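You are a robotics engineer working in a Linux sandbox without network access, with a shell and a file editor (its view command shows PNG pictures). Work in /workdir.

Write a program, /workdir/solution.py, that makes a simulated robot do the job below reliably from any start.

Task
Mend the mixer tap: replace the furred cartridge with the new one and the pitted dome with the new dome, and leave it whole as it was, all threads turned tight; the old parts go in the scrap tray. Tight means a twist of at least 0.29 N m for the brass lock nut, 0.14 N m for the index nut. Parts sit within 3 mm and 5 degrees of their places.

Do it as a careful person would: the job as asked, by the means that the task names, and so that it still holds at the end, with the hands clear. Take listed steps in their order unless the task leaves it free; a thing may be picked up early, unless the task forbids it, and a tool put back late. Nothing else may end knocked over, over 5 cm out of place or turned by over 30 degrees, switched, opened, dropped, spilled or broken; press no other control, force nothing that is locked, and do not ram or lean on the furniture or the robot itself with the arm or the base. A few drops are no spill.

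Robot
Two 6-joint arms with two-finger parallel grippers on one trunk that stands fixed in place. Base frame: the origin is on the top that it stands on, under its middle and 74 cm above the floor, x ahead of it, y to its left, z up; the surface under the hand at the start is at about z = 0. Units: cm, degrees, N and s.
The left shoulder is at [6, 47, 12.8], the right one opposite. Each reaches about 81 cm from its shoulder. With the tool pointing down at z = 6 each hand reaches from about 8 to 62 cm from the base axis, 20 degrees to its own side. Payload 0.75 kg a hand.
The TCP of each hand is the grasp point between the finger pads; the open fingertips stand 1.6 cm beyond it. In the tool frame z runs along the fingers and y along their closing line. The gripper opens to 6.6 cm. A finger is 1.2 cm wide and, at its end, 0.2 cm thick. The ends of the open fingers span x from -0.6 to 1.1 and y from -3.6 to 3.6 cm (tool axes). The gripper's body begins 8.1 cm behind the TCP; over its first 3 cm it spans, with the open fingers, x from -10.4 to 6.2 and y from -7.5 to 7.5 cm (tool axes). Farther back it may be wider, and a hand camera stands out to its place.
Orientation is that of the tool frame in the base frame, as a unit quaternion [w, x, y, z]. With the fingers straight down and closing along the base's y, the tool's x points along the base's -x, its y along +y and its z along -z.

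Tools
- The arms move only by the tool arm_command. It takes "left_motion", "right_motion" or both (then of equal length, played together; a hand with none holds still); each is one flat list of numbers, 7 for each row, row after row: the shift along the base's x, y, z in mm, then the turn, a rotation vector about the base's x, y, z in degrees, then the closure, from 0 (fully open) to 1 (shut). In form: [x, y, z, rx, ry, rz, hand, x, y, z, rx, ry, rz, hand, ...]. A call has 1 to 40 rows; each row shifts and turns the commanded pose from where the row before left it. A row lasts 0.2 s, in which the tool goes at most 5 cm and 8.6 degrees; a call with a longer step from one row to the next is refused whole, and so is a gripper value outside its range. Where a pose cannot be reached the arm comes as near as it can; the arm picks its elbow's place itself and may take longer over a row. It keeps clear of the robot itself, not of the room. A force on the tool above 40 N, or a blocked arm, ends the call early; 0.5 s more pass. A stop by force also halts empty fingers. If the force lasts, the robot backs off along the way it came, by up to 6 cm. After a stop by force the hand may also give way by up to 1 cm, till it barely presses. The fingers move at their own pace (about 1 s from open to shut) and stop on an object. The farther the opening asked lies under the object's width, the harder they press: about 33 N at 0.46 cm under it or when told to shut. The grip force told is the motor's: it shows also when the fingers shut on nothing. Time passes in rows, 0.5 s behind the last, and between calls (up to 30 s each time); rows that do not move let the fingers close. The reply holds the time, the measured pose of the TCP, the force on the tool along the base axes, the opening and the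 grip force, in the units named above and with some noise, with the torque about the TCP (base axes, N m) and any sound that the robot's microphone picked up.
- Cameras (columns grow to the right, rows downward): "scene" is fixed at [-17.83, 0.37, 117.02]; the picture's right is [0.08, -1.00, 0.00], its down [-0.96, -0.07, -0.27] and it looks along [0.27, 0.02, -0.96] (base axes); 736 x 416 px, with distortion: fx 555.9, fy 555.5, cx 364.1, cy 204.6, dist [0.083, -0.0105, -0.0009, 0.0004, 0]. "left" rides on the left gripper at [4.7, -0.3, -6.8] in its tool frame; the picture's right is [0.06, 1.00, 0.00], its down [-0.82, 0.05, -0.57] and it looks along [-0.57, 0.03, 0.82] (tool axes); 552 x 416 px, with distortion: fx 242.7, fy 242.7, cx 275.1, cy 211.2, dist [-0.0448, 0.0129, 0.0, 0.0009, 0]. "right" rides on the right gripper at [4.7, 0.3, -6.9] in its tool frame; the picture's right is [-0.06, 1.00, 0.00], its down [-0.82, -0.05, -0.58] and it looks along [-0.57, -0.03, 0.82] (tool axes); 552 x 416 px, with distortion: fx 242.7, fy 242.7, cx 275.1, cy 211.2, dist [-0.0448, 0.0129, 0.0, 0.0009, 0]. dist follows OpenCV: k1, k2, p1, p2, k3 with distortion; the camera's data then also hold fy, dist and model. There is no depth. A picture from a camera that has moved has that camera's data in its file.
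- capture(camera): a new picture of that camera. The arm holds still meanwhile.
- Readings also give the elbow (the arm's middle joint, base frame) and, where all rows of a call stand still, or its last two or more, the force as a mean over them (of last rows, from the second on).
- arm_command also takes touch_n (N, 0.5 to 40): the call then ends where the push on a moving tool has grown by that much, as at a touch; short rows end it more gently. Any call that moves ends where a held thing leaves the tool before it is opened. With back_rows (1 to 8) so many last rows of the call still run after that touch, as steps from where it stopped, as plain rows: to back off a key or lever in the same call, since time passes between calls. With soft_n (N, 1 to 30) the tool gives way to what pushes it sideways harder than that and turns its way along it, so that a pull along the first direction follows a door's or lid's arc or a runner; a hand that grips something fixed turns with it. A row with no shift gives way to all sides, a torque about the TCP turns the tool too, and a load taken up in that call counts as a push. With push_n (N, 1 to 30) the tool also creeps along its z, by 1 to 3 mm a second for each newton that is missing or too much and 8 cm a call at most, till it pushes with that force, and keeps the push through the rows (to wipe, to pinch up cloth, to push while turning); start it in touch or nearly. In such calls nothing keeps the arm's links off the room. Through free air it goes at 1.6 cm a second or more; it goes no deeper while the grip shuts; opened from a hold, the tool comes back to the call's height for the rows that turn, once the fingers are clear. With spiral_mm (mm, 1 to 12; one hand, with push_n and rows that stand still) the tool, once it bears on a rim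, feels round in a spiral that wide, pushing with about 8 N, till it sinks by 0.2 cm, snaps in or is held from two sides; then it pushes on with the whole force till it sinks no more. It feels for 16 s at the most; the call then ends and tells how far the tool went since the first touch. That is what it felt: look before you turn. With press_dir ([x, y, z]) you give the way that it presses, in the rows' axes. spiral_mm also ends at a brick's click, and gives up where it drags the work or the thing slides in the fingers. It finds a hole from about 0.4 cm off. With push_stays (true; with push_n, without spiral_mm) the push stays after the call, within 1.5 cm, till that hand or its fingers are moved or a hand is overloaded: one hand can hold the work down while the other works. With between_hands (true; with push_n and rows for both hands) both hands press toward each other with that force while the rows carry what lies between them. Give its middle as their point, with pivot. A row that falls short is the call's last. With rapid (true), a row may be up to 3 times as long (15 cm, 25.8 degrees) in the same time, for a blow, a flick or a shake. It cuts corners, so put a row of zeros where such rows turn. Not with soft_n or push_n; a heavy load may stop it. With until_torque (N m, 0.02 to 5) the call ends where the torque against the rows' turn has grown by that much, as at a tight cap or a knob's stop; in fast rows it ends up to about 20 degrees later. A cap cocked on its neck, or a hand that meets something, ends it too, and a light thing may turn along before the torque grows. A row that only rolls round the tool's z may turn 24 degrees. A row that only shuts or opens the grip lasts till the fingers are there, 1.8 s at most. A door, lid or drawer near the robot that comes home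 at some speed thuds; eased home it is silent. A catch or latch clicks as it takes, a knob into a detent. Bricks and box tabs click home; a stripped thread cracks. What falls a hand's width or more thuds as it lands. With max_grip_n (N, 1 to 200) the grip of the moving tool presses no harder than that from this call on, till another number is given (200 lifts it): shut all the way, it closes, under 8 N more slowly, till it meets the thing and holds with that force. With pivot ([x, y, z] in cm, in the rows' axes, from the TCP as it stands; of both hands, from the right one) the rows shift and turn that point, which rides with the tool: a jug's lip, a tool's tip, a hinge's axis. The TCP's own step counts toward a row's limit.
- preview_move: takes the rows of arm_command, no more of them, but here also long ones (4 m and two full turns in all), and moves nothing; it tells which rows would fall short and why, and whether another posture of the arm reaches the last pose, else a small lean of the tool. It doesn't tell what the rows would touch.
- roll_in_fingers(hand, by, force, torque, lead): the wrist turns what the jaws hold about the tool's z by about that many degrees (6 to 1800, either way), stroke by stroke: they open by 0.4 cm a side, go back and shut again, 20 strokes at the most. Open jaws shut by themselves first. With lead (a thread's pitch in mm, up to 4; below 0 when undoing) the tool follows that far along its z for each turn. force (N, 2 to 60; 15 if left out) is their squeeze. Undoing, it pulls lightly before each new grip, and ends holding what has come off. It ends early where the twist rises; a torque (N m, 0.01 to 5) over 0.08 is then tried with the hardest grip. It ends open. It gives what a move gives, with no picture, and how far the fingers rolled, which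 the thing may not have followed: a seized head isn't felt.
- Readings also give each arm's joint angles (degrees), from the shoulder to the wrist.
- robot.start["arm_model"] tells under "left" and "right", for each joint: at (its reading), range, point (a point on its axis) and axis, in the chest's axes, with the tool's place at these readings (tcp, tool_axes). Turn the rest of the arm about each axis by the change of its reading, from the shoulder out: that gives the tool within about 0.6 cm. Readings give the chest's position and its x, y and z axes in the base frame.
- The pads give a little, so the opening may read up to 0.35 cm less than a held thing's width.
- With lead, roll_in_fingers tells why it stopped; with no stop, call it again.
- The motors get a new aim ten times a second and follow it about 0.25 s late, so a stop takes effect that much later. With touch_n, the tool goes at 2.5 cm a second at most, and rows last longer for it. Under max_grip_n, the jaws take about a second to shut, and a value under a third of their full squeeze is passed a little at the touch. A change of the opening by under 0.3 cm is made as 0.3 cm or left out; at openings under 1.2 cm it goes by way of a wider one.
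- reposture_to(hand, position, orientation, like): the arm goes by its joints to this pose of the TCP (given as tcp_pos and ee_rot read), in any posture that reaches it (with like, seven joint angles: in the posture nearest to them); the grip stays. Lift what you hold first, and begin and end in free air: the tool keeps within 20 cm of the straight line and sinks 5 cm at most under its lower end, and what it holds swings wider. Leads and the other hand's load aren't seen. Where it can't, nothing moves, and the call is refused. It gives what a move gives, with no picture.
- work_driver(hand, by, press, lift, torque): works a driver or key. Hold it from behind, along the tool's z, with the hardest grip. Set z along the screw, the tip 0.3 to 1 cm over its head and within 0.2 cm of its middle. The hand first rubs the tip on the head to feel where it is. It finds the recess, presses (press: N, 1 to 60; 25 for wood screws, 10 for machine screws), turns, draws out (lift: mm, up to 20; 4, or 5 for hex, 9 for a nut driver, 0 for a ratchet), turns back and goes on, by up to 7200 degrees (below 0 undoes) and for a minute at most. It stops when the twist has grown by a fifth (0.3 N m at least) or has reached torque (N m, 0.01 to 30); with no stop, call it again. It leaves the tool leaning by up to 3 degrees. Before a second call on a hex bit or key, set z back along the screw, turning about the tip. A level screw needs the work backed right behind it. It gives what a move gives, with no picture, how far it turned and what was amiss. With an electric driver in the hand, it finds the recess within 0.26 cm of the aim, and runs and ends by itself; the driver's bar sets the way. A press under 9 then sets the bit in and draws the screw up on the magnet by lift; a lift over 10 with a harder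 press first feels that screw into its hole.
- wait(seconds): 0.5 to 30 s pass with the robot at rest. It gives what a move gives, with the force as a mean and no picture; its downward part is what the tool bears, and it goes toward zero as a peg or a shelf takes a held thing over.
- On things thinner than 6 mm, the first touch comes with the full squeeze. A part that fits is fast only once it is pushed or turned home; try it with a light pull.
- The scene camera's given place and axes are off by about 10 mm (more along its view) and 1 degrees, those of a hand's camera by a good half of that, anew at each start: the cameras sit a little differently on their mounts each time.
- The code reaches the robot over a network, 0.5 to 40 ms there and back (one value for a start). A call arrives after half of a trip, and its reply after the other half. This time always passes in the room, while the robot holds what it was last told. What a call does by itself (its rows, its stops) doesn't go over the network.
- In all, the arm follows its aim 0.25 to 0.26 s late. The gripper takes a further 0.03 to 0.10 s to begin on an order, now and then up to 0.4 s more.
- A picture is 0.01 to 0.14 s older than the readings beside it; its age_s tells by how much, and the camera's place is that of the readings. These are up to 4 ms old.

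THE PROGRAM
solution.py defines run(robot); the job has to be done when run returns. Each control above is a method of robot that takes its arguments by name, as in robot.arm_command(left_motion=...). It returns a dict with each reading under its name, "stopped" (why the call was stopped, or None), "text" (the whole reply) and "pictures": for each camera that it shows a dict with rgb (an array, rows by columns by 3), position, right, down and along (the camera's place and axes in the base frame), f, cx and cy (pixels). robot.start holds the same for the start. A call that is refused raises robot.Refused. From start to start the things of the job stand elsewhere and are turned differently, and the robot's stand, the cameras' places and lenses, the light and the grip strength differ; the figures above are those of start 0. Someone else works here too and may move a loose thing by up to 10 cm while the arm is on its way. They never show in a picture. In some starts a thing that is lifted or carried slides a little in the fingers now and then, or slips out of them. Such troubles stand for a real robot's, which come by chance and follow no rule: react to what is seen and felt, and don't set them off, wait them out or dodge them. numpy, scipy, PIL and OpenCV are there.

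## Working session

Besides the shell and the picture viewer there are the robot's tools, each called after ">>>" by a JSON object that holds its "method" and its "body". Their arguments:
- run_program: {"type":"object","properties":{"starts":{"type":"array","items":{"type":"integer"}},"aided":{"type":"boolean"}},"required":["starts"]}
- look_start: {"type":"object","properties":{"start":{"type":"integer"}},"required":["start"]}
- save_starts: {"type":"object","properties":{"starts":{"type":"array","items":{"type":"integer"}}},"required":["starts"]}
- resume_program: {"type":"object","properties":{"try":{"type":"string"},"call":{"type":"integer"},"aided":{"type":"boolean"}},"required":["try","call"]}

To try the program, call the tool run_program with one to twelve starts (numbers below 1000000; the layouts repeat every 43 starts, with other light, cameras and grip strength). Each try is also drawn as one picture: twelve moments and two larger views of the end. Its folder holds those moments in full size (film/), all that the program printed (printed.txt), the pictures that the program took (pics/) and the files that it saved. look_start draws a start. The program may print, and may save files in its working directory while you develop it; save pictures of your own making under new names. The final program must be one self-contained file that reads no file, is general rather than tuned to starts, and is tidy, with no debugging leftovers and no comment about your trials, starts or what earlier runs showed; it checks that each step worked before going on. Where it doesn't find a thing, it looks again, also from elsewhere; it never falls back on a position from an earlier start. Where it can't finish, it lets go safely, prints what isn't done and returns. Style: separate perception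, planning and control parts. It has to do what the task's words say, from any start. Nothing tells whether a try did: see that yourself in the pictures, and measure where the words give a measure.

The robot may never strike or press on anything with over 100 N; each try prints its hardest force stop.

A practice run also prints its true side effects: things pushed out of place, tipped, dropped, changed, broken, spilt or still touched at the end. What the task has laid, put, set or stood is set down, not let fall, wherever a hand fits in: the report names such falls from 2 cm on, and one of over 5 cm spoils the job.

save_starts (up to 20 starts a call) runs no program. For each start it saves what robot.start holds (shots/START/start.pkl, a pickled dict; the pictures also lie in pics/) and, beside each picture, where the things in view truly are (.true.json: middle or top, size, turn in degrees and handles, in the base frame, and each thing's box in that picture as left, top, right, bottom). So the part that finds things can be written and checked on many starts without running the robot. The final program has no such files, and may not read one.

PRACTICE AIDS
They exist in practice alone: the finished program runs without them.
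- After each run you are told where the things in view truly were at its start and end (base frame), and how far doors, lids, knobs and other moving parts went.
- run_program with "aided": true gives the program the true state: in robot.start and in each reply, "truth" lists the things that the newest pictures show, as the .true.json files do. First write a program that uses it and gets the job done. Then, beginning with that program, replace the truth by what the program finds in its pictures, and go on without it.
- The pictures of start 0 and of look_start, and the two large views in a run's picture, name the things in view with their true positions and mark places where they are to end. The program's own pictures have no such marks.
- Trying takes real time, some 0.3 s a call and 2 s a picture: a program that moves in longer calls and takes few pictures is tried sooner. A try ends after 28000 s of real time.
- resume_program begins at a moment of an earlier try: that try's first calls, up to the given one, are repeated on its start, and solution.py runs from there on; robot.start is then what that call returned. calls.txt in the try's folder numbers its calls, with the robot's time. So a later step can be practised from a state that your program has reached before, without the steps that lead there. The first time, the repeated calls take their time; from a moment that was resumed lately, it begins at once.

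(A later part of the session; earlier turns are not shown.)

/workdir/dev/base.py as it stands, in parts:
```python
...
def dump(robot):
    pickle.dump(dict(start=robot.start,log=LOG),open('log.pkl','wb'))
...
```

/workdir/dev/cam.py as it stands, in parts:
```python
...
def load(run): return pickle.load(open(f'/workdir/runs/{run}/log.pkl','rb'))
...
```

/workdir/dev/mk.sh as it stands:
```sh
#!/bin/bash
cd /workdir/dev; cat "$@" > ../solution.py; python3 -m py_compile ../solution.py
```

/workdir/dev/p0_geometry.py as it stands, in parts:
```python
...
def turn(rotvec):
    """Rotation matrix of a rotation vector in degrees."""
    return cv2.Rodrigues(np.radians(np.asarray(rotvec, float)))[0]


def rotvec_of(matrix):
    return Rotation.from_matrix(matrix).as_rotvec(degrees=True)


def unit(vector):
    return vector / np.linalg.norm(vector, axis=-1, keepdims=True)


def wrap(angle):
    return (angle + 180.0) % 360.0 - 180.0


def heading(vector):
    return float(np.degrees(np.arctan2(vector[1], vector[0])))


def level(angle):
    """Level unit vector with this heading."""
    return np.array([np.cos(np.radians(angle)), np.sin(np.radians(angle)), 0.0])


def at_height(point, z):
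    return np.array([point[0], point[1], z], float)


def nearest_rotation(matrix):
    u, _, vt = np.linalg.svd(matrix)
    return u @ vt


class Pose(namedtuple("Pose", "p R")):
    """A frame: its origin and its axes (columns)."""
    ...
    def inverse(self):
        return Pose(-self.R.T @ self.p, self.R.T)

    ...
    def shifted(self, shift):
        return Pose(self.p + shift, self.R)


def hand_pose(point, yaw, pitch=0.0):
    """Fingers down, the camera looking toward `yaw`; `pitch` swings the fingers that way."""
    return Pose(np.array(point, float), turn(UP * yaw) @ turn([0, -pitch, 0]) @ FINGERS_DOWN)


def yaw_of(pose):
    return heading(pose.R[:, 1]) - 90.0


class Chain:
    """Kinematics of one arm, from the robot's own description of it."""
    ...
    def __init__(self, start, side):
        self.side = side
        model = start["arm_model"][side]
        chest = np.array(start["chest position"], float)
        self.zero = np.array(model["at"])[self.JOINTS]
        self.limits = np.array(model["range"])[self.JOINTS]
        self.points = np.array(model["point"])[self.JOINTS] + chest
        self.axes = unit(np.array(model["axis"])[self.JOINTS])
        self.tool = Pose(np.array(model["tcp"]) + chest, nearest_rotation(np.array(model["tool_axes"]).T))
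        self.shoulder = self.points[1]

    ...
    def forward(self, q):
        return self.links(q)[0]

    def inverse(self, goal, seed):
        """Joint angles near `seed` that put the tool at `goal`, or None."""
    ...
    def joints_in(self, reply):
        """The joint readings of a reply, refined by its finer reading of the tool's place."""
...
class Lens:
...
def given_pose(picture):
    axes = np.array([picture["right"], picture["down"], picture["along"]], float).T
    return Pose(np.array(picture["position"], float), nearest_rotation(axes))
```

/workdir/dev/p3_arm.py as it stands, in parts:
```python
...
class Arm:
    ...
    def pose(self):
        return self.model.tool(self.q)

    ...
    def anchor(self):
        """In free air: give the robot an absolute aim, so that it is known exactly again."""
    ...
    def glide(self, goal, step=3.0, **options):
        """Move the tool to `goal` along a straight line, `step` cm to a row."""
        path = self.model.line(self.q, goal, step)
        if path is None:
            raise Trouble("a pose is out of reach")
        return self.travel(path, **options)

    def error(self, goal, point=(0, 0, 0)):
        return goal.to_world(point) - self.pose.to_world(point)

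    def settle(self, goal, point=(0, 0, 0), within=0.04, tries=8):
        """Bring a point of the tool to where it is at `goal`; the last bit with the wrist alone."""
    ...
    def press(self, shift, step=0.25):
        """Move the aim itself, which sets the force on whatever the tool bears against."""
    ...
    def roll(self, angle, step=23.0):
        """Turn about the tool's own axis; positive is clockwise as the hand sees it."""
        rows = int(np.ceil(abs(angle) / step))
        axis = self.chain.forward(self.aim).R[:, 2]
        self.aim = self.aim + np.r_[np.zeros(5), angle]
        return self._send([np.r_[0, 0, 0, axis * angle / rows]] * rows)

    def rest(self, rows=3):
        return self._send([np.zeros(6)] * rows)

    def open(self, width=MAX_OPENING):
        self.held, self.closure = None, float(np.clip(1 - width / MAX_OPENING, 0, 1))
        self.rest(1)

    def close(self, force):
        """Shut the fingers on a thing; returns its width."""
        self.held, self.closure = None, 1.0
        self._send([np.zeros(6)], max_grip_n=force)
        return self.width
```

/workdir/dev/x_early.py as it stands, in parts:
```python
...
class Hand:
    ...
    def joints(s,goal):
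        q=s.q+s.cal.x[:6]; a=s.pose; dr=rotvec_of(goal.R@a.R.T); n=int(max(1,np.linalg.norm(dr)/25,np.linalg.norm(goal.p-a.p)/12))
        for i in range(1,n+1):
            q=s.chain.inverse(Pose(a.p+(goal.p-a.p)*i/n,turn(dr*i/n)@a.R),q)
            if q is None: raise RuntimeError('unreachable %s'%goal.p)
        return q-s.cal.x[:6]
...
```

```bash
cd /workdir; cat >> dev/p0_geometry.py <<'E'


class ArmModel:
    """An arm with the errors of its joint readings and of its camera's mount put right."""

    def __init__(self, start, side):
        self.chain = Chain(start, side)
        picture = start["pictures"][side]
        self.lens = Lens(picture)
        self.given_mount = self.chain.forward(self.chain.joints_in(start)).inverse() @ given_pose(picture)
        self.errors = np.zeros(12)

    @property
    def offsets(self):
        return self.errors[:6]

    def mount(self, errors=None):
        errors = self.errors if errors is None else errors
        return Pose(self.given_mount.p + errors[6:9], self.given_mount.R @ turn(errors[9:12]))

    def tool(self, q, errors=None):
        return self.chain.forward(q + (self.errors if errors is None else errors)[:6])

    def camera(self, q, errors=None):
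        return self.tool(q, errors) @ self.mount(errors)

    def allows(self, q):
        low, high = self.chain.limits.T
        return q[2] >= Chain.STRAIGHT_ELBOW and bool(np.all((q > low + 2) & (q < high - 1.5)))

    def joints_for(self, goal):
        """The joint readings at which the tool is at `goal`, or None."""
        swing = heading(goal.p - self.chain.shoulder)
        q = self.chain.inverse(goal, [swing, 15, 75, 0, 85, wrap(swing - yaw_of(goal))])
        if q is None:
            return None
        q = wrap(q - self.offsets)
        return q if self.allows(q) else None

    def line(self, q, goal, step):
        """Joint readings along the straight way from `q` to `goal`, or None."""
        end = self.joints_for(goal)
        if end is None:
            return None
        first, last = (self.tool(np.r_[joints[:5], 0.0]) for joints in (q, end))
        swing = rotvec_of(last.R @ first.R.T)
        count = int(max(np.linalg.norm(last.p - first.p) / step, (np.linalg.norm(swing) + abs(end[5] - q[5])) / 7.5)) + 1
        path, seed = [], np.r_[q[:5], 0.0] + self.offsets
        for share in np.arange(1, count + 1) / count:
            seed = self.chain.inverse(Pose(first.p + (last.p - first.p) * share, turn(swing * share) @ first.R), seed)
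            if seed is None:
                return None
            path.append(np.r_[(seed - self.offsets)[:5], q[5] + (end[5] - q[5]) * share])
        return path
E
cat > dev/x_probe.py <<'E'
# probing helpers on top of the real controller
import pickle,time
np.set_printoptions(precision=2, suppress=True, linewidth=220)
LOGF=None
def log(*a):
    global LOGF
    if LOGF is None: LOGF=open('log.txt','w')
    print(*a,file=LOGF); LOGF.flush()
class Spy:
    def __init__(s,robot,n=0): s.robot=robot; s.n=n; s.start=robot.start; s.Refused=robot.Refused; s.trace=[]
    def __getattr__(s,name):
        def f(**kw):
            s.n+=1; r=getattr(s.robot,name)(**kw)
            extra=[l for l in r['text'].split('\n') if not l.startswith(('t:','left_','right_','chest','right joints allow','left joints allow','stops so far','taken'))]
            if extra and name!='capture': log('   TEXT',s.n,extra)
            return r
        return f
class P(Arm):
    pics=[]
    def snap(s,tag=''):
        r=s.robot.capture(camera=s.side); p=r['pictures'][s.side]; s.truth=r.get('truth')
        s.pics.append(dict(tag=tag,n=s.robot.n,pic=p,q=s.q.copy(),w=s.width,truth=r.get('truth'),errors=s.model.errors.copy())); return p['rgb']
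    def rep(s,tag='',names=()):
        p=s.pose
        log(s.robot.n,tag,'p',p.p,'z',p.R[:2,2]*57.3,'yaw %.1f'%yaw_of(p),'F',s.force,'tw %.2f'%s.twist,'w',s.width,s.reply[s.side+'_gripper_force'],'lag',s.aim-s.q)
        if names:
            s.snap(tag)
            for t in s.truth or []:
                if any(k in t['name'] for k in names): log('      ',t['name'],t.get('centre'),'yaw',t['yaw'],'tilt',t.get('tilt'),t.get('foot_top_z'))
    def save(s,**extra):
        m=s.model; d=dict(chain=dict(m.chain.__dict__,tool=tuple(m.chain.tool)),lens=m.lens.__dict__,gm=tuple(m.given_mount),errors=m.errors,arm={k:getattr(s,k) for k in('edges','closure','held','aim','anchored')},n=s.robot.n,extra=extra)
        pickle.dump(d,open('state%d.pkl'%s.robot.n,'wb')); log('SAVED',s.robot.n); pickle.dump(s.pics,open('pics.pkl','wb'))
def mk(cls,d):
    o=cls.__new__(cls); o.__dict__=dict(d); return o
def restore(robot,path):
    d=pickle.load(open(path,'rb')); ch=mk(Chain,d['chain']); ch.tool=Pose(*ch.tool); ch.side='right'
    if 'cal' in d:
        m=mk(ArmModel,dict(chain=ch,lens=mk(Lens,d['lens']),given_mount=Pose(*d['m0']),errors=d['cal']['x'][:12].copy()))
        h=P(Spy(robot,d['n']),'right',m); h.closure=d['g']; h.aim=ch.inverse(Pose(*d['cmd']),h.q); x=d['cal']['x']
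        return h,dict(tap=d['cal']['tap0']+[x[12],x[13],0])
    m=mk(ArmModel,dict(chain=ch,lens=mk(Lens,d['lens']),given_mount=Pose(*d['gm']),errors=d['errors']))
    h=P(Spy(robot,d['n']),'right',m); h.__dict__.update(d['arm']); return h,d['extra']
def H(p,z,yaw,pitch=0): return hand_pose(at_height(p,z),yaw,pitch)
def st(h,g,**kw):
    n=h.robot.n; ok=h.settle(g,**kw); log('   settle',ok,h.robot.n-n,h.error(g))
def look(h,tap,rad,z=18,names=(),top=24):
    h.glide(H(tap-level(rad)*9,top,rad)); h.glide(H(tap-level(rad)*8,z,rad,30)); h.rest(); h.rep('side',names); h.glide(H(tap-level(rad)*9,top,rad))
E
cat > dev/x_run.py <<'E'
def run(robot):
    h,X=restore(robot,'/workdir/runs/012_start0/state204.pkl')
    tap=X['tap']; rad=73
    h.press([0,0,3]); h.anchor(); h.rep('anch'); h.glide(H(tap,24.5,rad),step=1); h.rep('up',['pitted'])
    A=np.array([29.5,-38.5,0]); h.glide(H(A,24,30)); h.rep('over'); h.glide(H(A,7,30)); h.rep('low'); h.glide(H(A,4.1,30),step=1); h.rep('down',['pitted'])
    h.open(); h.glide(H(A,9,30),step=1); h.rep('let go',['pitted'])
    h.glide(H(A,24,30)); h.glide(H(tap,24.,rad-120)); h.rep('over nut'); st(h,H(tap,24,rad-120))
    h.glide(H(tap,19,rad-120),step=1); h.rep('d'); st(h,H(tap,19,rad-120)); h.glide(H(tap,15.8,rad-120),step=.5); h.rep('d'); st(h,H(tap,15.8,rad-120)); h.rep('at nut',['lock']); h.save(**X)
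    h.close(30); h.rep('gripped',['lock']); h.save(**X)
    for i in range(12): h.roll(-2 if i<6 else -6); h.rest(); h.rep('r',['lock'] if i%3==2 else [])
    h.roll(-192); h.rep('r',['lock'])
    for k in range(8):
        h.open(5.8); h.rep('opened'); h.roll(240); h.rep('back'); st(h,H(tap,15.8+.1*k,rad-120),within=.06)
        h.close(12); h.rep('closed'); h.roll(-240); h.rep('rolled',['lock']); h.save(**X)
E
dev/mk.sh p0_geometry.py p3_arm.py x_probe.py x_run.py
```

```text
(no output)
```

>>> {"method": "resume_program", "body": {"try": "runs/012_start0", "call": 204, "aided": true}}

```text
start 0: the program ran to its end; ended at 380 s after 144 calls; force stops 0; side effects: mixer nut is still touched; picture: runs/014_start0/film.png
truly, at the start (base frame, cm): new cartridge middle [7.4, -9.0, 5.0], turned -125.0 degrees; new dome middle [33.2, -14.1, 2.2], turned -94.0 degrees; tap lever middle [17.3, -2.0, 19.0], turned -150.0 degrees; index nut middle [19.0, -5.0, 20.5], turned -150.0 degrees; pitted dome middle [19.0, -5.0, 15.1], turned -150.0 degrees; mixer scrap top [26.5, -38.0, 0.4], turned -91.0 degrees; tap leaflet middle [41.9, 30.2, 13.3], turned -86.0 degrees; scrap tray middle [26.5, -38.0, 1.3], turned -91.0 degrees; large float middle [0.0, -29.0, 1.3], turned -79.0 degrees
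truly, at the end (base frame, cm): new cartridge middle [7.4, -9.0, 5.0], turned -125.0 degrees; new dome middle [33.2, -14.1, 2.2], turned -94.0 degrees; brass lock nut middle [19.0, -5.0, 15.1], turned 75.0 degrees; tap lever middle [41.4, -20.6, 1.7], turned 180.0 degrees; index nut middle [27.6, -23.1, 0.8], turned 66.0 degrees; furred cartridge middle [19.0, -5.1, 15.6], turned -150.0 degrees; pitted dome middle [29.1, -37.7, 2.6], turned 167.0 degrees; tap leaflet middle [41.9, 30.2, 13.3], turned -86.0 degrees; large float middle [0.0, -29.0, 1.3], turned -79.0 degrees; scrap tray middle [26.5, -38.0, 1.3], turned -91.0 degrees
```

```bash
cd /workdir; cat > dev/L <<'E'
#!/bin/bash
d=$(ls -d /workdir/runs/* | tail -1); echo $d; cat $d/log.txt
E
dev/L
```

```text
/workdir/runs/014_start0
206 anch p [20.83 -5.03 23.47] z [2.22 1.52] yaw 71.8 F [1.3 4.3 3. ] tw -0.04 w 5.36 18.3 lag [-0.02 -1.05 -0.2   0.01  0.03 -0.08]
207 up p [20.01 -5.66 24.32] z [-0.07 -0.21] yaw 73.0 F [-3.7 -9.  -4.8] tw -0.08 w 5.36 18.5 lag [-0.04 -0.25 -1.35  0.13  0.22 -0.44]
       pitted dome [18.8, -5.6, 22.5] yaw -150.0 tilt 2 [20.2, 24.8]
209 over p [ 29.02 -38.82  24.08] z [0.29 0.21] yaw 30.2 F [4.5 2.7 2.8] tw -0.11 w 5.36 18.6 lag [-0.   -0.43 -0.48  0.03  0.09  0.18]
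210 low p [ 29.57 -38.46   6.98] z [ 0.17 -0.03] yaw 30.3 F [ 2.  -1.4  2.4] tw 0.09 w 5.36 19.0 lag [ 0.21  0.04 -0.13 -0.02 -0.25  0.43]
211 down p [ 29.82 -38.25   4.33] z [0.62 0.41] yaw 29.8 F [ 0.4  0.9 10.1] tw 0.07 w 5.36 19.1 lag [-0.24  0.15  0.33 -0.15 -0.15  0.23]
       pitted dome [29.1, -37.7, 2.6] yaw 167.0 tilt 1 [0.4, 4.9]
214 let go p [ 29.88 -38.38   9.4 ] z [0.89 0.24] yaw 29.8 F [-0.6  0.8 -5. ] tw -0.12 w 6.59 0.1 lag [-0.22 -0.92 -0.95  0.04  0.15 -0.28]
       pitted dome [29.1, -37.7, 2.6] yaw 167.0 tilt 0 [0.4, 4.8]
217 over nut p [19.99 -5.54 23.54] z [-0.21 -1.05] yaw -46.7 F [-2.4 -8.7 -4.6] tw 0.09 w 6.59 0.1 lag [ 0.1  -0.45 -0.99  0.08  0.02  0.48]
   settle False 8 [-0.09  0.   -0.  ]
226 d p [19.98 -5.57 19.31] z [-0.13  0.47] yaw -47.2 F [2.9 7.8 2.8] tw 0.04 w 6.59 0.0 lag [ 0.18 -1.52  0.07  0.05 -0.13  0.12]
   settle True 6 [ 0.02 -0.03 -0.03]
233 d p [20.18 -5.52 15.92] z [ 0.22 -0.31] yaw -47.2 F [1.3 0.3 2.3] tw 0.08 w 6.59 0.0 lag [ 0.14 -0.56  0.48  0.07 -0.62  0.09]
   settle True 4 [-0.02 -0.02  0.2 ]
237 at nut p [20.06 -5.55 15.6 ] z [-0.11 -0.37] yaw -47.2 F [0.7 1.2 2. ] tw 0.05 w 6.59 0.1 lag [ 0.14 -0.63 -0.04 -0.14  0.22  0.09]
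       brass lock nut [19.0, -5.0, 14.6] yaw -150.0 tilt 0 [13.0, 16.3]
SAVED 238
239 gripped p [20.09 -5.6  15.59] z [-0.02 -0.52] yaw -47.2 F [0.1 1.3 0.2] tw 0.08 w 4.68 33.2 lag [ 0.13 -0.63 -0.04 -0.    0.12  0.09]
       brass lock nut [19.0, -5.0, 14.6] yaw -150.0 tilt 0 [13.0, 16.3]
SAVED 240
242 r p [20.09 -5.59 15.6 ] z [ 0.07 -0.53] yaw -46.1 F [-0.4 -0.4 -0.2] tw -0.22 w 4.64 33.1 lag [ 0.09 -0.64 -0.03  0.08  0.13 -0.91]
244 r p [20.09 -5.59 15.6 ] z [ 0.07 -0.53] yaw -43.7 F [2.2 5.8 5.5] tw -0.19 w 4.68 32.8 lag [ 0.09 -0.64 -0.03  0.08  0.13 -0.51]
246 r p [20.09 -5.59 15.6 ] z [ 0.07 -0.53] yaw -41.8 F [1.8 6.2 7.1] tw -0.15 w 4.68 32.8 lag [ 0.09 -0.64 -0.03  0.08  0.13 -0.61]
       brass lock nut [19.0, -5.0, 14.7] yaw -145.0 tilt 0 [13.0, 16.3]
249 r p [20.09 -5.59 15.6 ] z [ 0.07 -0.53] yaw -39.8 F [1.7 6.1 7.1] tw -0.14 w 4.68 32.9 lag [ 0.09 -0.64 -0.03  0.08  0.13 -0.61]
251 r p [20.09 -5.59 15.59] z [ 0.09 -0.46] yaw -37.8 F [1.6 5.6 7.1] tw -0.15 w 4.68 33.0 lag [ 0.09 -0.59 -0.11  0.08  0.23 -0.61]
253 r p [20.09 -5.59 15.59] z [ 0.09 -0.46] yaw -35.6 F [-0.6 -0.7  2.3] tw -0.10 w 4.64 33.1 lag [ 0.09 -0.59 -0.11  0.08  0.22 -0.41]
       brass lock nut [19.0, -5.0, 14.7] yaw -138.0 tilt 0 [13.0, 16.3]
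256 r p [20.1  -5.58 15.59] z [ 0.1  -0.44] yaw -29.6 F [0.4 1.5 5.4] tw -0.15 w 4.64 33.0 lag [ 0.1  -0.59 -0.09  0.08  0.24 -0.41]
258 r p [20.1  -5.58 15.6 ] z [ 0.11 -0.42] yaw -23.5 F [1.7 2.1 5.3] tw -0.05 w 4.64 32.1 lag [ 0.1  -0.58 -0.09  0.08  0.23 -0.31]
260 r p [20.1  -5.57 15.6 ] z [ 0.11 -0.41] yaw -17.9 F [0.9 4.9 4.6] tw -0.16 w 4.64 32.4 lag [ 0.09 -0.59 -0.08  0.08  0.24 -0.71]
       brass lock nut [19.0, -5.0, 14.7] yaw -121.0 tilt 0 [13.0, 16.3]
263 r p [20.1  -5.57 15.6 ] z [ 0.13 -0.36] yaw -11.4 F [0.8 2.1 4.9] tw -0.10 w 4.64 33.3 lag [ 0.09 -0.56 -0.12  0.08  0.3  -0.21]
265 r p [20.1  -5.56 15.6 ] z [ 0.13 -0.34] yaw -5.5 F [0.1 0.6 4.3] tw -0.12 w 4.64 33.3 lag [ 0.09 -0.57 -0.11  0.08  0.31 -0.31]
267 r p [20.1  -5.56 15.6 ] z [ 0.13 -0.34] yaw 0.5 F [0.1 1.7 5.4] tw -0.07 w 4.64 32.8 lag [ 0.09 -0.57 -0.11  0.08  0.31 -0.31]
       brass lock nut [19.0, -5.0, 14.7] yaw -102.0 tilt 0 [13.0, 16.3]
269 r p [19.98 -5.59 15.63] z [ 0.09 -0.57] yaw -168.2 F [0.9 0.8 6. ] tw -0.14 w 4.64 32.1 lag [-0.07 -0.57 -0.07  0.2   0.07 -1.11]
       brass lock nut [19.0, -5.0, 14.7] yaw 90.0 tilt 0 [13.1, 16.4]
271 opened p [19.94 -5.67 15.62] z [ 0.   -0.83] yaw -167.4 F [-0.9 -2.8  0.3] tw -0.12 w 5.76 0.0 lag [-0.08 -0.59 -0.05  0.2  -0.21 -0.41]
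272 back p [19.84 -5.65 15.5 ] z [-0.32 -0.81] yaw -46.5 F [-0.5 -1.3 -0.4] tw 0.08 w 5.76 0.1 lag [-0.07 -0.66 -0.19 -0.2  -0.07  0.59]
   settle True 5 [ 0.03  0.04 -0.12]
278 closed p [19.97 -5.51 15.91] z [-0.54  0.55] yaw -47.4 F [2.1 5.5 1.6] tw 0.04 w 4.79 9.4 lag [-0.22 -1.47 -0.28 -0.24 -0.08  0.05]
279 rolled p [20.11 -5.56 15.94] z [-0.12  0.5 ] yaw -168.3 F [2.3 7.7 2.2] tw -0.13 w 4.79 10.0 lag [-0.23 -1.38 -0.34  0.26 -0.02 -0.95]
       brass lock nut [19.0, -5.0, 14.8] yaw -32.0 tilt 0 [13.2, 16.5]
SAVED 280
281 opened p [20.2  -5.58 15.97] z [0.13 0.57] yaw -167.9 F [0.5 3.2 0.1] tw -0.08 w 5.8 0.2 lag [-0.19 -1.3  -0.41  0.47  0.11 -0.55]
282 back p [20.   -5.51 15.94] z [-0.46  0.72] yaw -46.7 F [ 1.   2.9 -0.8] tw 0.06 w 5.8 0.1 lag [-0.19 -1.35 -0.38 -0.22  0.09  0.75]
   settle True 6 [-0.01  0.04 -0.04]
289 closed p [20.14 -5.7  15.95] z [-0.27  0.33] yaw -47.3 F [0.5 1.6 0.5] tw 0.10 w 4.72 9.7 lag [-0.07 -1.3  -0.44 -0.35  0.25  0.25]
290 rolled p [19.99 -5.6  16.09] z [0.06 0.34] yaw -167.8 F [1.8 8.1 3.8] tw -0.13 w 4.68 9.6 lag [-0.46 -1.25 -0.24  0.06  0.13 -0.65]
       brass lock nut [19.0, -5.0, 14.9] yaw -156.0 tilt 0 [13.3, 16.6]
SAVED 291
292 opened p [20.12 -5.65 15.98] z [0.33 0.25] yaw -167.5 F [1.9 8.6 1.5] tw -0.09 w 5.8 0.0 lag [-0.4  -1.27 -0.44  0.34  0.34 -0.35]
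293 back p [20.07 -5.57 16.12] z [-0.28  0.61] yaw -46.4 F [1.6 4.6 1.5] tw 0.07 w 5.8 0.1 lag [-0.17 -1.26 -0.17 -0.44  0.21  1.05]
   settle True 0 [-0.03  0.   -0.12]
294 closed p [20.03 -5.6  16.12] z [-0.41  0.53] yaw -46.9 F [1.7 5.  0.6] tw 0.01 w 4.75 10.0 lag [-0.16 -1.26 -0.18 -0.54  0.1   0.55]
295 rolled p [20.03 -5.59 16.16] z [0.3  0.46] yaw -168.2 F [1.8 7.8 3.1] tw -0.13 w 4.75 9.7 lag [-0.5  -1.15 -0.25  0.24  0.22 -1.15]
       brass lock nut [19.0, -5.0, 15.0] yaw 83.0 tilt 0 [13.4, 16.7]
SAVED 296
297 opened p [20.12 -5.59 16.13] z [0.6  0.45] yaw -167.5 F [1.5 7.5 1.5] tw -0.08 w 5.76 0.2 lag [-0.52 -1.16 -0.3   0.53  0.36 -0.55]
298 back p [20.14 -5.66 16.19] z [-0.29  0.56] yaw -46.4 F [2.4 7.3 1.5] tw 0.09 w 5.76 0.2 lag [-0.05 -1.16 -0.19 -0.44  0.08  1.15]
   settle True 8 [ 0.03 -0.06  0.12]
307 closed p [20.03 -5.57 15.97] z [-0.47  0.12] yaw -46.7 F [-2.3 -6.9  0.6] tw -0.05 w 4.72 9.4 lag [ 0.37 -0.53 -0.84 -0.7   0.05  0.67]
308 rolled p [19.99 -5.49 16.02] z [ 0.58 -0.62] yaw -167.1 F [-0.6  1.   5.4] tw -0.01 w 4.72 10.1 lag [-0.27 -0.88 -0.24  0.62 -0.57 -0.53]
       brass lock nut [19.0, -5.0, 15.1] yaw -39.0 tilt 1 [13.4, 16.8]
SAVED 309
310 opened p [20.11 -5.17 16.02] z [0.91 0.37] yaw -167.1 F [1.1 4.4 2.1] tw -0.09 w 5.8 0.0 lag [-0.26 -0.85 -0.28  0.63  0.48 -0.53]
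311 back p [19.86 -5.17 16.02] z [-0.33  0.52] yaw -45.7 F [0.8 3.4 2.2] tw 0.07 w 5.8 0.0 lag [-0.   -0.87 -0.24 -0.69  0.22  1.27]
   settle True 8 [-0.04  0.09  0.05]
320 closed p [19.98 -5.49 16.15] z [-0.14  0.2 ] yaw -47.2 F [-1.9 -5.6 -0.4] tw 0.06 w 4.75 9.5 lag [ 0.42 -0.3  -1.05 -0.62  0.42  0.78]
321 rolled p [20.08 -5.49 16.17] z [ 1.02 -0.84] yaw -168.5 F [1.5 2.3 6.1] tw -0.07 w 4.75 9.5 lag [-0.12 -0.78 -0.32  0.91 -0.46 -1.22]
       brass lock nut [19.0, -5.0, 15.1] yaw -163.0 tilt 1 [13.4, 16.8]
SAVED 322
323 opened p [20.05 -5.28 16.18] z [ 1.03 -0.14] yaw -167.7 F [1.9 2.5 0.9] tw -0.09 w 5.76 0.1 lag [-0.14 -0.7  -0.43  0.7   0.23 -0.42]
324 back p [19.74 -5.12 15.77] z [-0.62 -0.02] yaw -46.2 F [2.1 7.5 0.8] tw 0.10 w 5.76 0.1 lag [ 0.14 -1.18 -0.49 -1.    0.38  1.58]
   settle True 3 [-0.03  0.03  0.13]
328 closed p [20.09 -5.61 16.18] z [-0.45  0.44] yaw -47.4 F [2.6 8.7 1.2] tw 0.02 w 4.75 10.2 lag [ 0.14 -1.35 -0.62 -1.07  0.87  0.9 ]
329 rolled p [20.   -5.62 16.36] z [ 1.06 -0.15] yaw -167.8 F [-0.2  6.1 -0.3] tw -0.11 w 4.75 10.5 lag [-0.71 -1.28 -0.38  0.65  0.47 -0.6 ]
       brass lock nut [19.1, -5.0, 15.2] yaw 74.0 tilt 2 [13.5, 16.9]
SAVED 330
331 opened p [20.09 -5.63 16.34] z [ 1.26 -0.2 ] yaw -167.7 F [3.  7.5 0.9] tw -0.05 w 5.76 0.1 lag [-0.68 -1.31 -0.36  0.86  0.5  -0.5 ]
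332 back p [20.11 -5.69 16.25] z [-0.33  0.24] yaw -46.7 F [3.  8.4 1.5] tw 0.08 w 5.76 0.0 lag [ 0.12 -1.3  -0.55 -0.88  0.6   1.6 ]
   settle True 2 [ 0.06 -0.01  0.17]
335 closed p [19.95 -5.52 16.25] z [-0.8   0.92] yaw -47.5 F [1.6 4.7 0. ] tw 0.14 w 4.72 10.0 lag [ 0.16 -1.18 -0.72 -1.08  0.52  0.9 ]
336 rolled p [20.63 -5.48 16.4 ] z [1.81 0.89] yaw -169.1 F [ 4.3  9.4 -1.7] tw -0.30 w 4.64 9.2 lag [-0.16 -1.07 -0.62  1.51  1.12 -1.4 ]
       brass lock nut [19.0, -5.0, 15.1] yaw 75.0 tilt 0 [13.5, 16.8]
SAVED 337
338 opened p [20.49 -5.52 16.33] z [1.26 0.84] yaw -168.8 F [2.  8.3 1.4] tw -0.09 w 5.83 0.1 lag [-0.08 -1.08 -0.72  1.    1.02 -0.9 ]
339 back p [20.   -5.47 16.2 ] z [-0.79  0.91] yaw -46.7 F [3.5 7.7 1.4] tw 0.04 w 5.83 0.0 lag [ 0.19 -1.32 -0.62 -1.07  0.55  1.7 ]
   settle True 6 [-0.03 -0.03  0.06]
346 closed p [20.03 -5.54 16.4 ] z [-0.24 -0.2 ] yaw -47.2 F [-0.9 -2.2  0.2] tw 0.02 w 4.72 10.2 lag [ 0.55 -0.42 -1.12 -1.16  0.29  0.8 ]
347 rolled p [20.01 -5.54 16.19] z [ 1.85 -1.24] yaw -168.1 F [1.1 2.6 4.7] tw -0.29 w 4.79 12.7 lag [-0.53 -0.69 -1.16  1.25  0.24 -1.5 ]
       brass lock nut [19.0, -5.0, 15.1] yaw 75.0 tilt 0 [13.4, 16.8]
SAVED 348
```

```bash
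cd /workdir; python3 - <<'E'
p='/workdir/dev/p0_geometry.py'; s=open(p).read()
s=s.replace('''        self.tool = Pose(np.array(model["tcp"]) + chest, nearest_rotation(np.array(model["tool_axes"]).T))
''','''        across = unit(np.cross(self.axes[5], model["tool_axes"][0]))
        tcp = self.points[5] + self.axes[5] * (self.axes[5] @ (model["tcp"] + chest - self.points[5]))
        self.tool = Pose(tcp, np.c_[np.cross(across, self.axes[5]), across, self.axes[5]])
''')
open(p,'w').write(s)
p='/workdir/dev/x_probe.py'; s=open(p).read()
s=s.replace("ch.side='right'\n","ch.side='right'\n    a=ch.axes[5]; y=unit(np.cross(a,ch.tool.R[:,0])); ch.tool=Pose(ch.points[5]+a*(a@(ch.tool.p-ch.points[5])),np.c_[np.cross(y,a),y,a])\n")
open(p,'w').write(s)
E
cat > dev/x_run.py <<'E'
def run(robot):
    h,X=restore(robot,'/workdir/runs/014_start0/state240.pkl')
    tap=X['tap']; rad=73
    def r(a,names=()):
        h.roll(a); t0=h.twist; h.rest(4); log(h.robot.n,'roll',a,'j6 %.1f lag %.2f'%(h.q[5],(h.aim-h.q)[5]),'tw %.2f %.2f'%(t0,h.twist),'F',h.force,h.width)
        if names: h.snap(); log('     ',[(t['yaw'],t['foot_top_z']) for t in h.truth if 'lock' in t['name']])
    for i in range(6): r(-.5)
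    r(-40,1); r(25,1)
    for i in range(45): r(1.5,i%4==3)
    for i in range(30): r(-1.5,i%4==3)
E
dev/mk.sh p0_geometry.py p3_arm.py x_probe.py x_run.py
```

```text
(no output)
```

>>> {"method": "resume_program", "body": {"try": "runs/014_start0", "call": 240, "aided": true}}

```text
start 0: the program ran to its end; ended at 426 s after 186 calls; force stops 0; side effects: mixer nut is still touched; picture: runs/015_start0/film.png
truly, at the start (base frame, cm): new cartridge middle [7.4, -9.0, 5.0], turned -125.0 degrees; new dome middle [33.2, -14.1, 2.2], turned -94.0 degrees; tap lever middle [17.3, -2.0, 19.0], turned -150.0 degrees; index nut middle [19.0, -5.0, 20.5], turned -150.0 degrees; pitted dome middle [19.0, -5.0, 15.1], turned -150.0 degrees; mixer scrap top [26.5, -38.0, 0.4], turned -91.0 degrees; tap leaflet middle [41.9, 30.2, 13.3], turned -86.0 degrees; scrap tray middle [26.5, -38.0, 1.3], turned -91.0 degrees; large float middle [0.0, -29.0, 1.3], turned -79.0 degrees
truly, at the end (base frame, cm): new cartridge middle [7.4, -9.0, 5.0], turned -125.0 degrees; new dome middle [33.2, -14.1, 2.2], turned -94.0 degrees; brass lock nut middle [19.0, -5.0, 14.7], turned -128.0 degrees; tap lever middle [41.4, -20.6, 1.7], turned 180.0 degrees; index nut middle [27.6, -23.1, 0.8], turned 66.0 degrees; furred cartridge middle [19.0, -5.0, 15.6], turned -150.0 degrees; pitted dome middle [29.0, -37.8, 2.6], turned 174.0 degrees; mixer scrap top [26.5, -38.0, 0.4], turned -91.0 degrees; tap leaflet middle [41.9, 30.2, 13.3], turned -86.0 degrees; large float middle [0.0, -29.0, 1.3], turned -79.0 degrees; scrap tray middle [26.5, -38.0, 1.3], turned -91.0 degrees
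```

```bash
cd /workdir; dev/L
```

```text
/workdir/runs/015_start0
242 roll -0.5 j6 113.9 lag -0.41 tw -0.05 -0.05 F [1.3 0.2 0.2] 4.68
244 roll -0.5 j6 113.8 lag -0.81 tw -0.22 -0.19 F [ 0.1 -0.6 -0.7] 4.68
246 roll -0.5 j6 113.2 lag -0.71 tw -0.22 -0.17 F [ 0.2  2.8 -0.5] 4.68
248 roll -0.5 j6 112.5 lag -0.51 tw -0.24 -0.19 F [0.1 0.4 0.6] 4.64
250 roll -0.5 j6 112.2 lag -0.71 tw -0.21 -0.17 F [-1.5 -3.5  0.1] 4.64
252 roll -0.5 j6 111.5 lag -0.51 tw -0.23 -0.13 F [0.4 1.4 0. ] 4.64
254 roll -40 j6 71.5 lag -0.51 tw -0.17 -0.11 F [1.  4.3 4.5] 4.68
      [(-107.0, [13.0, 16.3])]
257 roll 25 j6 95.4 lag 0.59 tw 0.16 0.17 F [1.  2.6 2.8] 4.68
      [(-131.0, [13.0, 16.3])]
260 roll 1.5 j6 97.0 lag 0.49 tw 0.12 0.12 F [-0.2 -1.3 -0.6] 4.64
262 roll 1.5 j6 98.3 lag 0.69 tw 0.16 0.17 F [ 0.7 -0.9  0.4] 4.64
264 roll 1.5 j6 99.9 lag 0.59 tw 0.17 0.17 F [1.6 1.9 3. ] 4.64
266 roll 1.5 j6 101.6 lag 0.39 tw 0.15 0.18 F [0.8 2.2 3.9] 4.64
      [(-137.0, [13.0, 16.3])]
269 roll 1.5 j6 102.7 lag 0.79 tw 0.13 0.18 F [-0.3 -1.3  0.1] 4.64
271 roll 1.5 j6 104.4 lag 0.59 tw 0.17 0.16 F [ 0.3 -0.4  1.2] 4.64
273 roll 1.5 j6 106.1 lag 0.39 tw 0.15 0.16 F [0.2 0.1 1.4] 4.64
275 roll 1.5 j6 107.2 lag 0.79 tw 0.13 0.15 F [0.9 2.3 0.4] 4.64
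      [(-143.0, [13.0, 16.3])]
278 roll 1.5 j6 108.7 lag 0.79 tw 0.20 0.14 F [1.8 3.3 3.8] 4.64
280 roll 1.5 j6 110.3 lag 0.69 tw 0.22 0.21 F [ 0.3  0.1 -0.1] 4.64
282 roll 1.5 j6 111.9 lag 0.59 tw 0.24 0.24 F [0.9 2.3 1.1] 4.64
284 roll 1.5 j6 113.4 lag 0.59 tw 0.24 0.26 F [2.6 3.9 2.4] 4.64
      [(-149.0, [13.0, 16.3])]
287 roll 1.5 j6 115.0 lag 0.49 tw 0.32 0.25 F [1.1 1.2 0.7] 4.64
289 roll 1.5 j6 116.4 lag 0.59 tw 0.35 0.24 F [0.2 0.6 0.8] 4.64
291 roll 1.5 j6 117.8 lag 0.69 tw 0.33 0.32 F [1.1 0.2 1.5] 4.64
293 roll 1.5 j6 119.0 lag 0.99 tw 0.41 0.36 F [ 0.4 -0.4 -0.3] 4.64
      [(-155.0, [13.0, 16.3])]
296 roll 1.5 j6 120.7 lag 0.79 tw 0.49 0.47 F [-0.1 -2.   0.2] 4.64
298 roll 1.5 j6 121.8 lag 1.19 tw 0.52 0.43 F [ 0.2 -2.2 -0.4] 4.64
300 roll 1.5 j6 123.2 lag 1.29 tw 0.63 0.48 F [-0.1 -1.1 -0.7] 4.64
302 roll 1.5 j6 124.5 lag 1.49 tw 0.67 0.55 F [-0.2 -1.6  0.3] 4.64
      [(-159.0, [13.0, 16.3])]
305 roll 1.5 j6 126.3 lag 1.19 tw 0.75 0.63 F [1.5 0.4 1. ] 4.64
307 roll 1.5 j6 127.5 lag 1.49 tw 0.80 0.60 F [ 0.6 -0.1 -0.2] 4.64
309 roll 1.5 j6 129.2 lag 1.29 tw 0.87 0.69 F [ 1.6 -0.1  0.5] 4.64
311 roll 1.5 j6 130.6 lag 1.39 tw 0.85 0.68 F [2.6 3.3 3.9] 4.64
      [(-161.0, [13.0, 16.3])]
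314 roll 1.5 j6 131.9 lag 1.59 tw 0.89 0.73 F [2.4 2.9 1.5] 4.68
316 roll 1.5 j6 133.3 lag 1.69 tw 0.92 0.76 F [3.6 2.9 0. ] 4.68
318 roll 1.5 j6 134.8 lag 1.69 tw 0.90 0.74 F [2.9 4.5 1.9] 4.68
320 roll 1.5 j6 136.7 lag 1.29 tw 0.86 0.76 F [1.  2.9 0.5] 4.72
      [(-163.0, [13.0, 16.3])]
323 roll 1.5 j6 138.3 lag 1.19 tw 0.83 0.72 F [ 2.8  2.2 -0.2] 4.72
325 roll 1.5 j6 139.9 lag 1.09 tw 0.82 0.72 F [1.9 2.6 0. ] 4.72
327 roll 1.5 j6 141.8 lag 0.69 tw 0.74 0.48 F [ 3.1  6.2 -0.5] 4.68
329 roll 1.5 j6 143.0 lag 0.99 tw 0.58 0.48 F [ 3.3  8.  -0.2] 4.68
      [(-164.0, [13.0, 16.3])]
332 roll 1.5 j6 144.3 lag 1.19 tw 0.58 0.54 F [ 1.1  2.6 -0.3] 4.64
334 roll 1.5 j6 145.8 lag 1.19 tw 0.67 0.67 F [3.6 9.  0.3] 4.64
336 roll 1.5 j6 147.3 lag 1.19 tw 0.72 0.67 F [ 3.   7.3 -0.3] 4.64
338 roll 1.5 j6 148.9 lag 1.09 tw 0.78 0.68 F [ 4.6 11.   0.3] 4.61
      [(-165.0, [13.0, 16.3])]
341 roll 1.5 j6 150.2 lag 1.29 tw 0.94 0.80 F [3.1 8.9 0.3] 4.61
343 roll 1.5 j6 151.4 lag 1.59 tw 0.93 0.87 F [ 4.6  9.7 -0.1] 4.61
345 roll 1.5 j6 152.8 lag 1.69 tw 0.98 0.85 F [ 4.9 10.2  0.3] 4.61
347 roll 1.5 j6 154.5 lag 1.49 tw 0.96 0.83 F [ 5.8 11.5  0. ] 4.61
      [(-166.0, [13.0, 16.3])]
350 roll 1.5 j6 156.7 lag 0.79 tw 0.57 0.57 F [ 5.6 13.1  0.5] 4.57
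352 roll 1.5 j6 157.9 lag 1.09 tw 0.61 0.53 F [ 6.6 17.   0.3] 4.54
354 roll 1.5 j6 159.0 lag 1.49 tw 0.76 0.72 F [3.1 7.7 0.4] 4.54
356 roll 1.5 j6 160.9 lag 1.09 tw 0.64 0.60 F [ 5.3 15.4 -0.2] 4.46
      [(-166.0, [13.0, 16.3])]
359 roll 1.5 j6 162.5 lag 0.99 tw 0.69 0.66 F [ 5.  15.9  0.5] 4.43
361 roll -1.5 j6 162.5 lag -0.51 tw 0.07 0.08 F [ 2.1 10.4 -0.8] 4.43
363 roll -1.5 j6 161.7 lag -1.21 tw -0.40 -0.37 F [ 0.7 10.8  0.4] 4.43
365 roll -1.5 j6 160.5 lag -1.51 tw -0.75 -0.61 F [ 4.2 18.4 -1.2] 4.43
367 roll -1.5 j6 159.5 lag -2.01 tw -0.79 -0.76 F [ 1.5 14.3 -0.1] 4.43
      [(-166.0, [13.0, 16.3])]
370 roll -1.5 j6 157.7 lag -1.71 tw -0.67 -0.58 F [ 3.1 19.  -0.2] 4.43
372 roll -1.5 j6 156.1 lag -1.61 tw -0.84 -0.70 F [-0.1 12.4  0.2] 4.43
374 roll -1.5 j6 154.9 lag -1.91 tw -0.94 -0.83 F [ 2.3 19.6  4.5] 4.43
376 roll -1.5 j6 153.5 lag -2.01 tw -0.94 -0.76 F [ 1.9 17.2  0.5] 4.43
      [(-164.0, [13.0, 16.3])]
379 roll -1.5 j6 151.9 lag -1.91 tw -0.81 -0.67 F [ 2.4 17.   0.1] 4.43
381 roll -1.5 j6 150.1 lag -1.61 tw -0.64 -0.58 F [ 2.5 17.3  0.5] 4.43
383 roll -1.5 j6 148.3 lag -1.31 tw -0.55 -0.48 F [ 1.7 15.3 -0.3] 4.43
385 roll -1.5 j6 146.6 lag -1.11 tw -0.46 -0.32 F [ 1.3 11.5 -0.5] 4.43
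      [(-157.0, [13.0, 16.3])]
388 roll -1.5 j6 144.8 lag -0.81 tw -0.34 -0.23 F [ 1.5 11.6  0.1] 4.43
390 roll -1.5 j6 143.3 lag -0.81 tw -0.33 -0.20 F [ 1.5 14.5  0.2] 4.43
392 roll -1.5 j6 141.4 lag -0.41 tw -0.21 -0.16 F [ 2.4 17.4  2.6] 4.43
394 roll -1.5 j6 140.1 lag -0.61 tw -0.17 -0.11 F [ 3.2 18.8  2.8] 4.43
      [(-150.0, [13.0, 16.3])]
397 roll -1.5 j6 138.8 lag -0.81 tw -0.17 -0.11 F [ 1.7 15.   1.5] 4.43
399 roll -1.5 j6 136.8 lag -0.31 tw -0.13 -0.13 F [ 1.2 15.8  1.9] 4.43
401 roll -1.5 j6 135.2 lag -0.21 tw -0.11 -0.11 F [ 2.7 16.8  2.6] 4.43
403 roll -1.5 j6 134.0 lag -0.51 tw -0.09 -0.06 F [ 1.1 13.8  0.4] 4.43
      [(-144.0, [13.0, 16.3])]
406 roll -1.5 j6 132.5 lag -0.51 tw -0.07 -0.08 F [ 2.7 16.   2.7] 4.43
408 roll -1.5 j6 131.1 lag -0.61 tw -0.11 -0.08 F [ 2.4 14.7  3.3] 4.43
410 roll -1.5 j6 129.7 lag -0.71 tw -0.12 -0.11 F [ 1.6 15.1  2.1] 4.43
412 roll -1.5 j6 127.9 lag -0.41 tw -0.03 -0.03 F [ 0.6 11.9  1.3] 4.43
      [(-137.0, [13.0, 16.3])]
415 roll -1.5 j6 126.9 lag -0.91 tw -0.05 -0.10 F [ 1.2 16.4  1.5] 4.43
417 roll -1.5 j6 124.8 lag -0.31 tw -0.06 -0.03 F [ 1.9 15.6  3.9] 4.43
419 roll -1.5 j6 123.7 lag -0.71 tw -0.12 -0.10 F [ 1.8 14.8  4.4] 4.43
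421 roll -1.5 j6 121.9 lag -0.41 tw -0.09 -0.08 F [ 1.5 14.4  4.2] 4.43
      [(-131.0, [13.0, 16.3])]
424 roll -1.5 j6 120.8 lag -0.81 tw -0.05 -0.08 F [ 1.9 15.4  4.4] 4.43
426 roll -1.5 j6 119.2 lag -0.71 tw -0.04 -0.08 F [ 1.8 15.3  3.4] 4.43
```

```bash
cd /workdir; cat >> dev/x_probe.py <<'E'
def unscrew(h,tap,z,yaw,force,pitch,gap,name,strokes=12):
    for k in range(strokes):
        z0=h.pose.p[2]; w=h.close(30 if k==0 else force)
        h.glide(h.pose.shifted([0,0,.35]),step=.2,learn=False); z1=h.pose.p[2]; f1=h.force[2]
        h.roll(-240); z2=h.pose.p[2]; f2=h.force[2]
        h.press([0,0,.5]); z3=h.pose.p[2]; log('stroke',k,'z',z0,np.array([z1,z2,z3])-z0,'Fz',f1,f2,h.force[2]); h.rep('pulled',[name])
        if z3-z0>.6: h.held=w; return
        h.press([0,0,-.9]); h.open(w+gap); h.roll(240); st(h,H(tap,z+(k+1)*pitch*2/3,yaw),within=.06)
E
cat > dev/x_run.py <<'E'
def run(robot):
    h,X=restore(robot,'/workdir/runs/014_start0/state240.pkl')
    tap=X['tap']; rad=73
    unscrew(h,tap,15.6,rad-120,15,.15,1.2,'lock'); h.save(**X)
    for z in (17.5,19,21,24): h.glide(H(tap,z,rad+120),step=.5); h.rep('lift',['lock','furred'])
    A=np.array([14,-20.,0]); h.glide(H(A,24,rad+100)); h.glide(H(A,6,rad+100)); h.rep('low',['lock']); h.glide(H(A,2.4,rad+100),step=.5); h.rep('down',['lock'])
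    h.open(); h.glide(H(A,8,rad+100),step=1); h.rep('let go',['lock']); h.glide(H(A,24,rad)); h.save(**X)
    look(h,tap,rad,17,['furred']); h.glide(H(tap,24,rad)); h.rest(); h.rep('over',['furred']); h.glide(H(tap,19,rad),step=1); h.rest(); h.rep('over',['furred']); h.save(**X)
E
dev/mk.sh p0_geometry.py p3_arm.py x_probe.py x_run.py
```

```text
(no output)
```

>>> {"method": "resume_program", "body": {"try": "runs/014_start0", "call": 240, "aided": true}}

```text
start 0: the program ran to its end; ended at 348 s after 75 calls; force stops 0; side effects: none; picture: runs/016_start0/film.png
truly, at the start (base frame, cm): new cartridge middle [7.4, -9.0, 5.0], turned -125.0 degrees; new dome middle [33.2, -14.1, 2.2], turned -94.0 degrees; tap lever middle [17.3, -2.0, 19.0], turned -150.0 degrees; index nut middle [19.0, -5.0, 20.5], turned -150.0 degrees; pitted dome middle [19.0, -5.0, 15.1], turned -150.0 degrees; mixer scrap top [26.5, -38.0, 0.4], turned -91.0 degrees; tap leaflet middle [41.9, 30.2, 13.3], turned -86.0 degrees; scrap tray middle [26.5, -38.0, 1.3], turned -91.0 degrees; large float middle [0.0, -29.0, 1.3], turned -79.0 degrees
truly, at the end (base frame, cm): new cartridge middle [7.4, -9.0, 5.0], turned -125.0 degrees; new dome middle [33.2, -14.1, 2.2], turned -94.0 degrees; brass lock nut middle [13.5, -19.5, 1.7], turned -59.0 degrees; tap lever middle [41.4, -20.6, 1.7], turned 180.0 degrees; index nut middle [27.6, -23.1, 0.8], turned 66.0 degrees; furred cartridge middle [19.0, -5.0, 15.6], turned -150.0 degrees; pitted dome middle [29.0, -37.8, 2.6], turned 174.0 degrees; tap leaflet middle [41.9, 30.2, 13.3], turned -86.0 degrees; large float middle [0.0, -29.0, 1.3], turned -79.0 degrees; scrap tray middle [26.5, -38.0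, 1.3], turned -91.0 degrees
```

```bash
cd /workdir; dev/L; dev/M 9 3 1
```

```text
/workdir/runs/016_start0
stroke 0 z 15.580452738000353 [0.   0.16 0.17] Fz -10.0 -8.4 -21.0
244 pulled p [19.95 -5.6  15.75] z [-0.06 -0.73] yaw -167.5 F [ -0.5  -1.8 -21. ] tw -0.11 w 4.68 32.8 lag [-0.05 -1.88 -1.67  0.06  1.19 -0.34]
       brass lock nut [19.0, -5.0, 14.7] yaw 90.0 tilt 0 [13.1, 16.4]
   settle True 1 [-0.03  0.02  0.12]
stroke 1 z 15.58455776280477 [-0.06  0.27  0.48] Fz -10.8 -7.8 -11.9
253 pulled p [19.98 -5.58 16.07] z [-0.39 -0.21] yaw -167.4 F [ -3.   -0.3 -11.9] tw -0.07 w 4.79 13.0 lag [-0.36 -1.82 -1.02 -0.27  0.54 -0.46]
       brass lock nut [19.0, -5.0, 14.8] yaw -32.0 tilt 0 [13.2, 16.5]
   settle True 2 [-0.04 -0.02 -0.11]
stroke 2 z 15.9052122743391 [-0.    0.21  0.21] Fz -12.7 -4.3 -19.2
263 pulled p [19.93 -5.6  16.12] z [-0.4   0.08] yaw -167.2 F [ -2.1   0.5 -19.2] tw -0.09 w 4.68 16.1 lag [-0.36 -1.83 -1.64 -0.24  1.16 -0.32]
       brass lock nut [19.0, -5.0, 14.9] yaw -155.0 tilt 0 [13.3, 16.6]
   settle True 6 [-0.    0.05  0.02]
stroke 3 z 15.877018003206494 [0.16 0.29 0.54] Fz -11.8 -8.3 -12.4
277 pulled p [19.88 -5.6  16.42] z [-0.09  0.06] yaw -167.7 F [ -0.3  -4.1 -12.4] tw -0.14 w 4.75 12.9 lag [ 0.14 -1.68 -1.11 -0.05  0.15 -0.43]
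       brass lock nut [19.0, -5.0, 15.0] yaw 85.0 tilt 0 [13.4, 16.7]
   settle True 1 [-0.05  0.   -0.03]
stroke 4 z 16.030828843084368 [0.04 0.31 0.85] Fz -9.7 -5.3 -5.8
286 pulled p [20.07 -5.62 16.88] z [-0.35 -0.62] yaw -167.7 F [-2.5 -3.3 -5.8] tw -0.12 w 4.75 13.1 lag [-0.34 -1.68 -0.31 -0.15 -0.74 -0.15]
       brass lock nut [19.2, -5.1, 15.7] yaw -37.0 tilt 1 [14.0, 17.4]
SAVED 287
288 lift p [20.06 -5.57 17.25] z [-0.18 -0.48] yaw -167.3 F [ 1.  -0.7 -5.5] tw -0.09 w 4.75 12.6 lag [ 0.36 -1.94 -0.65  0.03 -0.44 -0.53]
       brass lock nut [19.2, -5.0, 16.1] yaw -36.0 tilt 1 [14.4, 17.8]
       furred cartridge [19.0, -5.0, 15.6] yaw -150.0 tilt 0 [10.6, 20.6]
290 lift p [19.97 -5.57 18.88] z [-0.24 -0.37] yaw -166.7 F [ 0.4  0.  -5.9] tw -0.11 w 4.75 12.6 lag [ 0.3  -2.08 -0.52 -0.06 -0.7  -0.14]
       brass lock nut [19.1, -5.0, 17.8] yaw -36.0 tilt 1 [16.1, 19.4]
       furred cartridge [19.0, -5.0, 15.6] yaw -150.0 tilt 0 [10.6, 20.6]
292 lift p [20.02 -5.53 20.95] z [0.08 0.  ] yaw -166.9 F [-0.5  0.  -6. ] tw 0.11 w 4.75 12.2 lag [ 0.25 -2.   -0.6   0.13 -0.5   0.38]
       brass lock nut [19.1, -4.9, 19.8] yaw -36.0 tilt 0 [18.1, 21.5]
       furred cartridge [19.0, -5.0, 15.6] yaw -150.0 tilt 0 [10.6, 20.6]
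294 lift p [20.09 -5.42 23.84] z [0.12 0.07] yaw -167.2 F [-4.2 -8.3 -6.3] tw 0.06 w 4.75 11.7 lag [-0.44 -0.63 -0.57  0.21 -0.22  0.18]
       brass lock nut [19.2, -4.8, 22.7] yaw -38.0 tilt 0 [21.0, 24.3]
       furred cartridge [19.0, -5.0, 15.6] yaw -150.0 tilt 0 [10.6, 20.6]
297 low p [ 13.82 -20.02   6.28] z [-0.03 -0.24] yaw -187.2 F [0.6 0.2 1.3] tw 0.03 w 4.72 15.6 lag [ 0.09  0.14  0.37  0.15 -0.97 -0.05]
       brass lock nut [13.3, -19.6, 5.1] yaw -58.0 tilt 0 [3.5, 6.8]
299 down p [ 14.12 -19.94   2.73] z [-0.   0.3] yaw -187.1 F [-0.4 -2.2 12.9] tw 0.09 w 4.75 15.7 lag [-0.17  0.55  0.5  -0.16 -1.11  0.01]
       brass lock nut [13.5, -19.5, 1.7] yaw -59.0 tilt 0 [0.0, 3.3]
302 let go p [ 14.   -20.16   7.97] z [-0.03  0.08] yaw -187.4 F [ 1.5 -1.2 -4. ] tw 0.02 w 6.59 0.1 lag [ 0.33 -0.76 -0.82  0.12 -0.12 -0.13]
       brass lock nut [13.5, -19.5, 1.7] yaw -59.0 tilt 0 [0.0, 3.3]
SAVED 304
307 side p [ 17.97 -13.17  17.29] z [ 8.51 27.89] yaw 73.1 F [1.2 5.9 1.5] tw -0.07 w 6.59 0.1 lag [ 0.17 -1.09  0.43 -0.61 -0.81  0.58]
       furred cartridge [19.0, -5.0, 15.6] yaw -150.0 tilt 0 [10.6, 20.6]
311 over p [20.01 -5.37 23.79] z [-0.26 -0.39] yaw 72.9 F [-2.7 -7.9 -4.4] tw 0.03 w 6.59 0.1 lag [ 0.3  -0.89  0.02 -0.1  -0.4   0.11]
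       furred cartridge [19.0, -5.0, 15.6] yaw -150.0 tilt 0 [10.6, 20.6]
314 over p [20.   -5.38 18.8 ] z [0.16 0.23] yaw 72.9 F [3.7 9.5 2.6] tw 0.03 w 6.59 0.0 lag [-0.18 -1.8   0.47  0.05 -0.57 -0.06]
       furred cartridge [19.0, -5.0, 15.6] yaw -150.0 tilt 0 [10.6, 20.6]
SAVED 315
```

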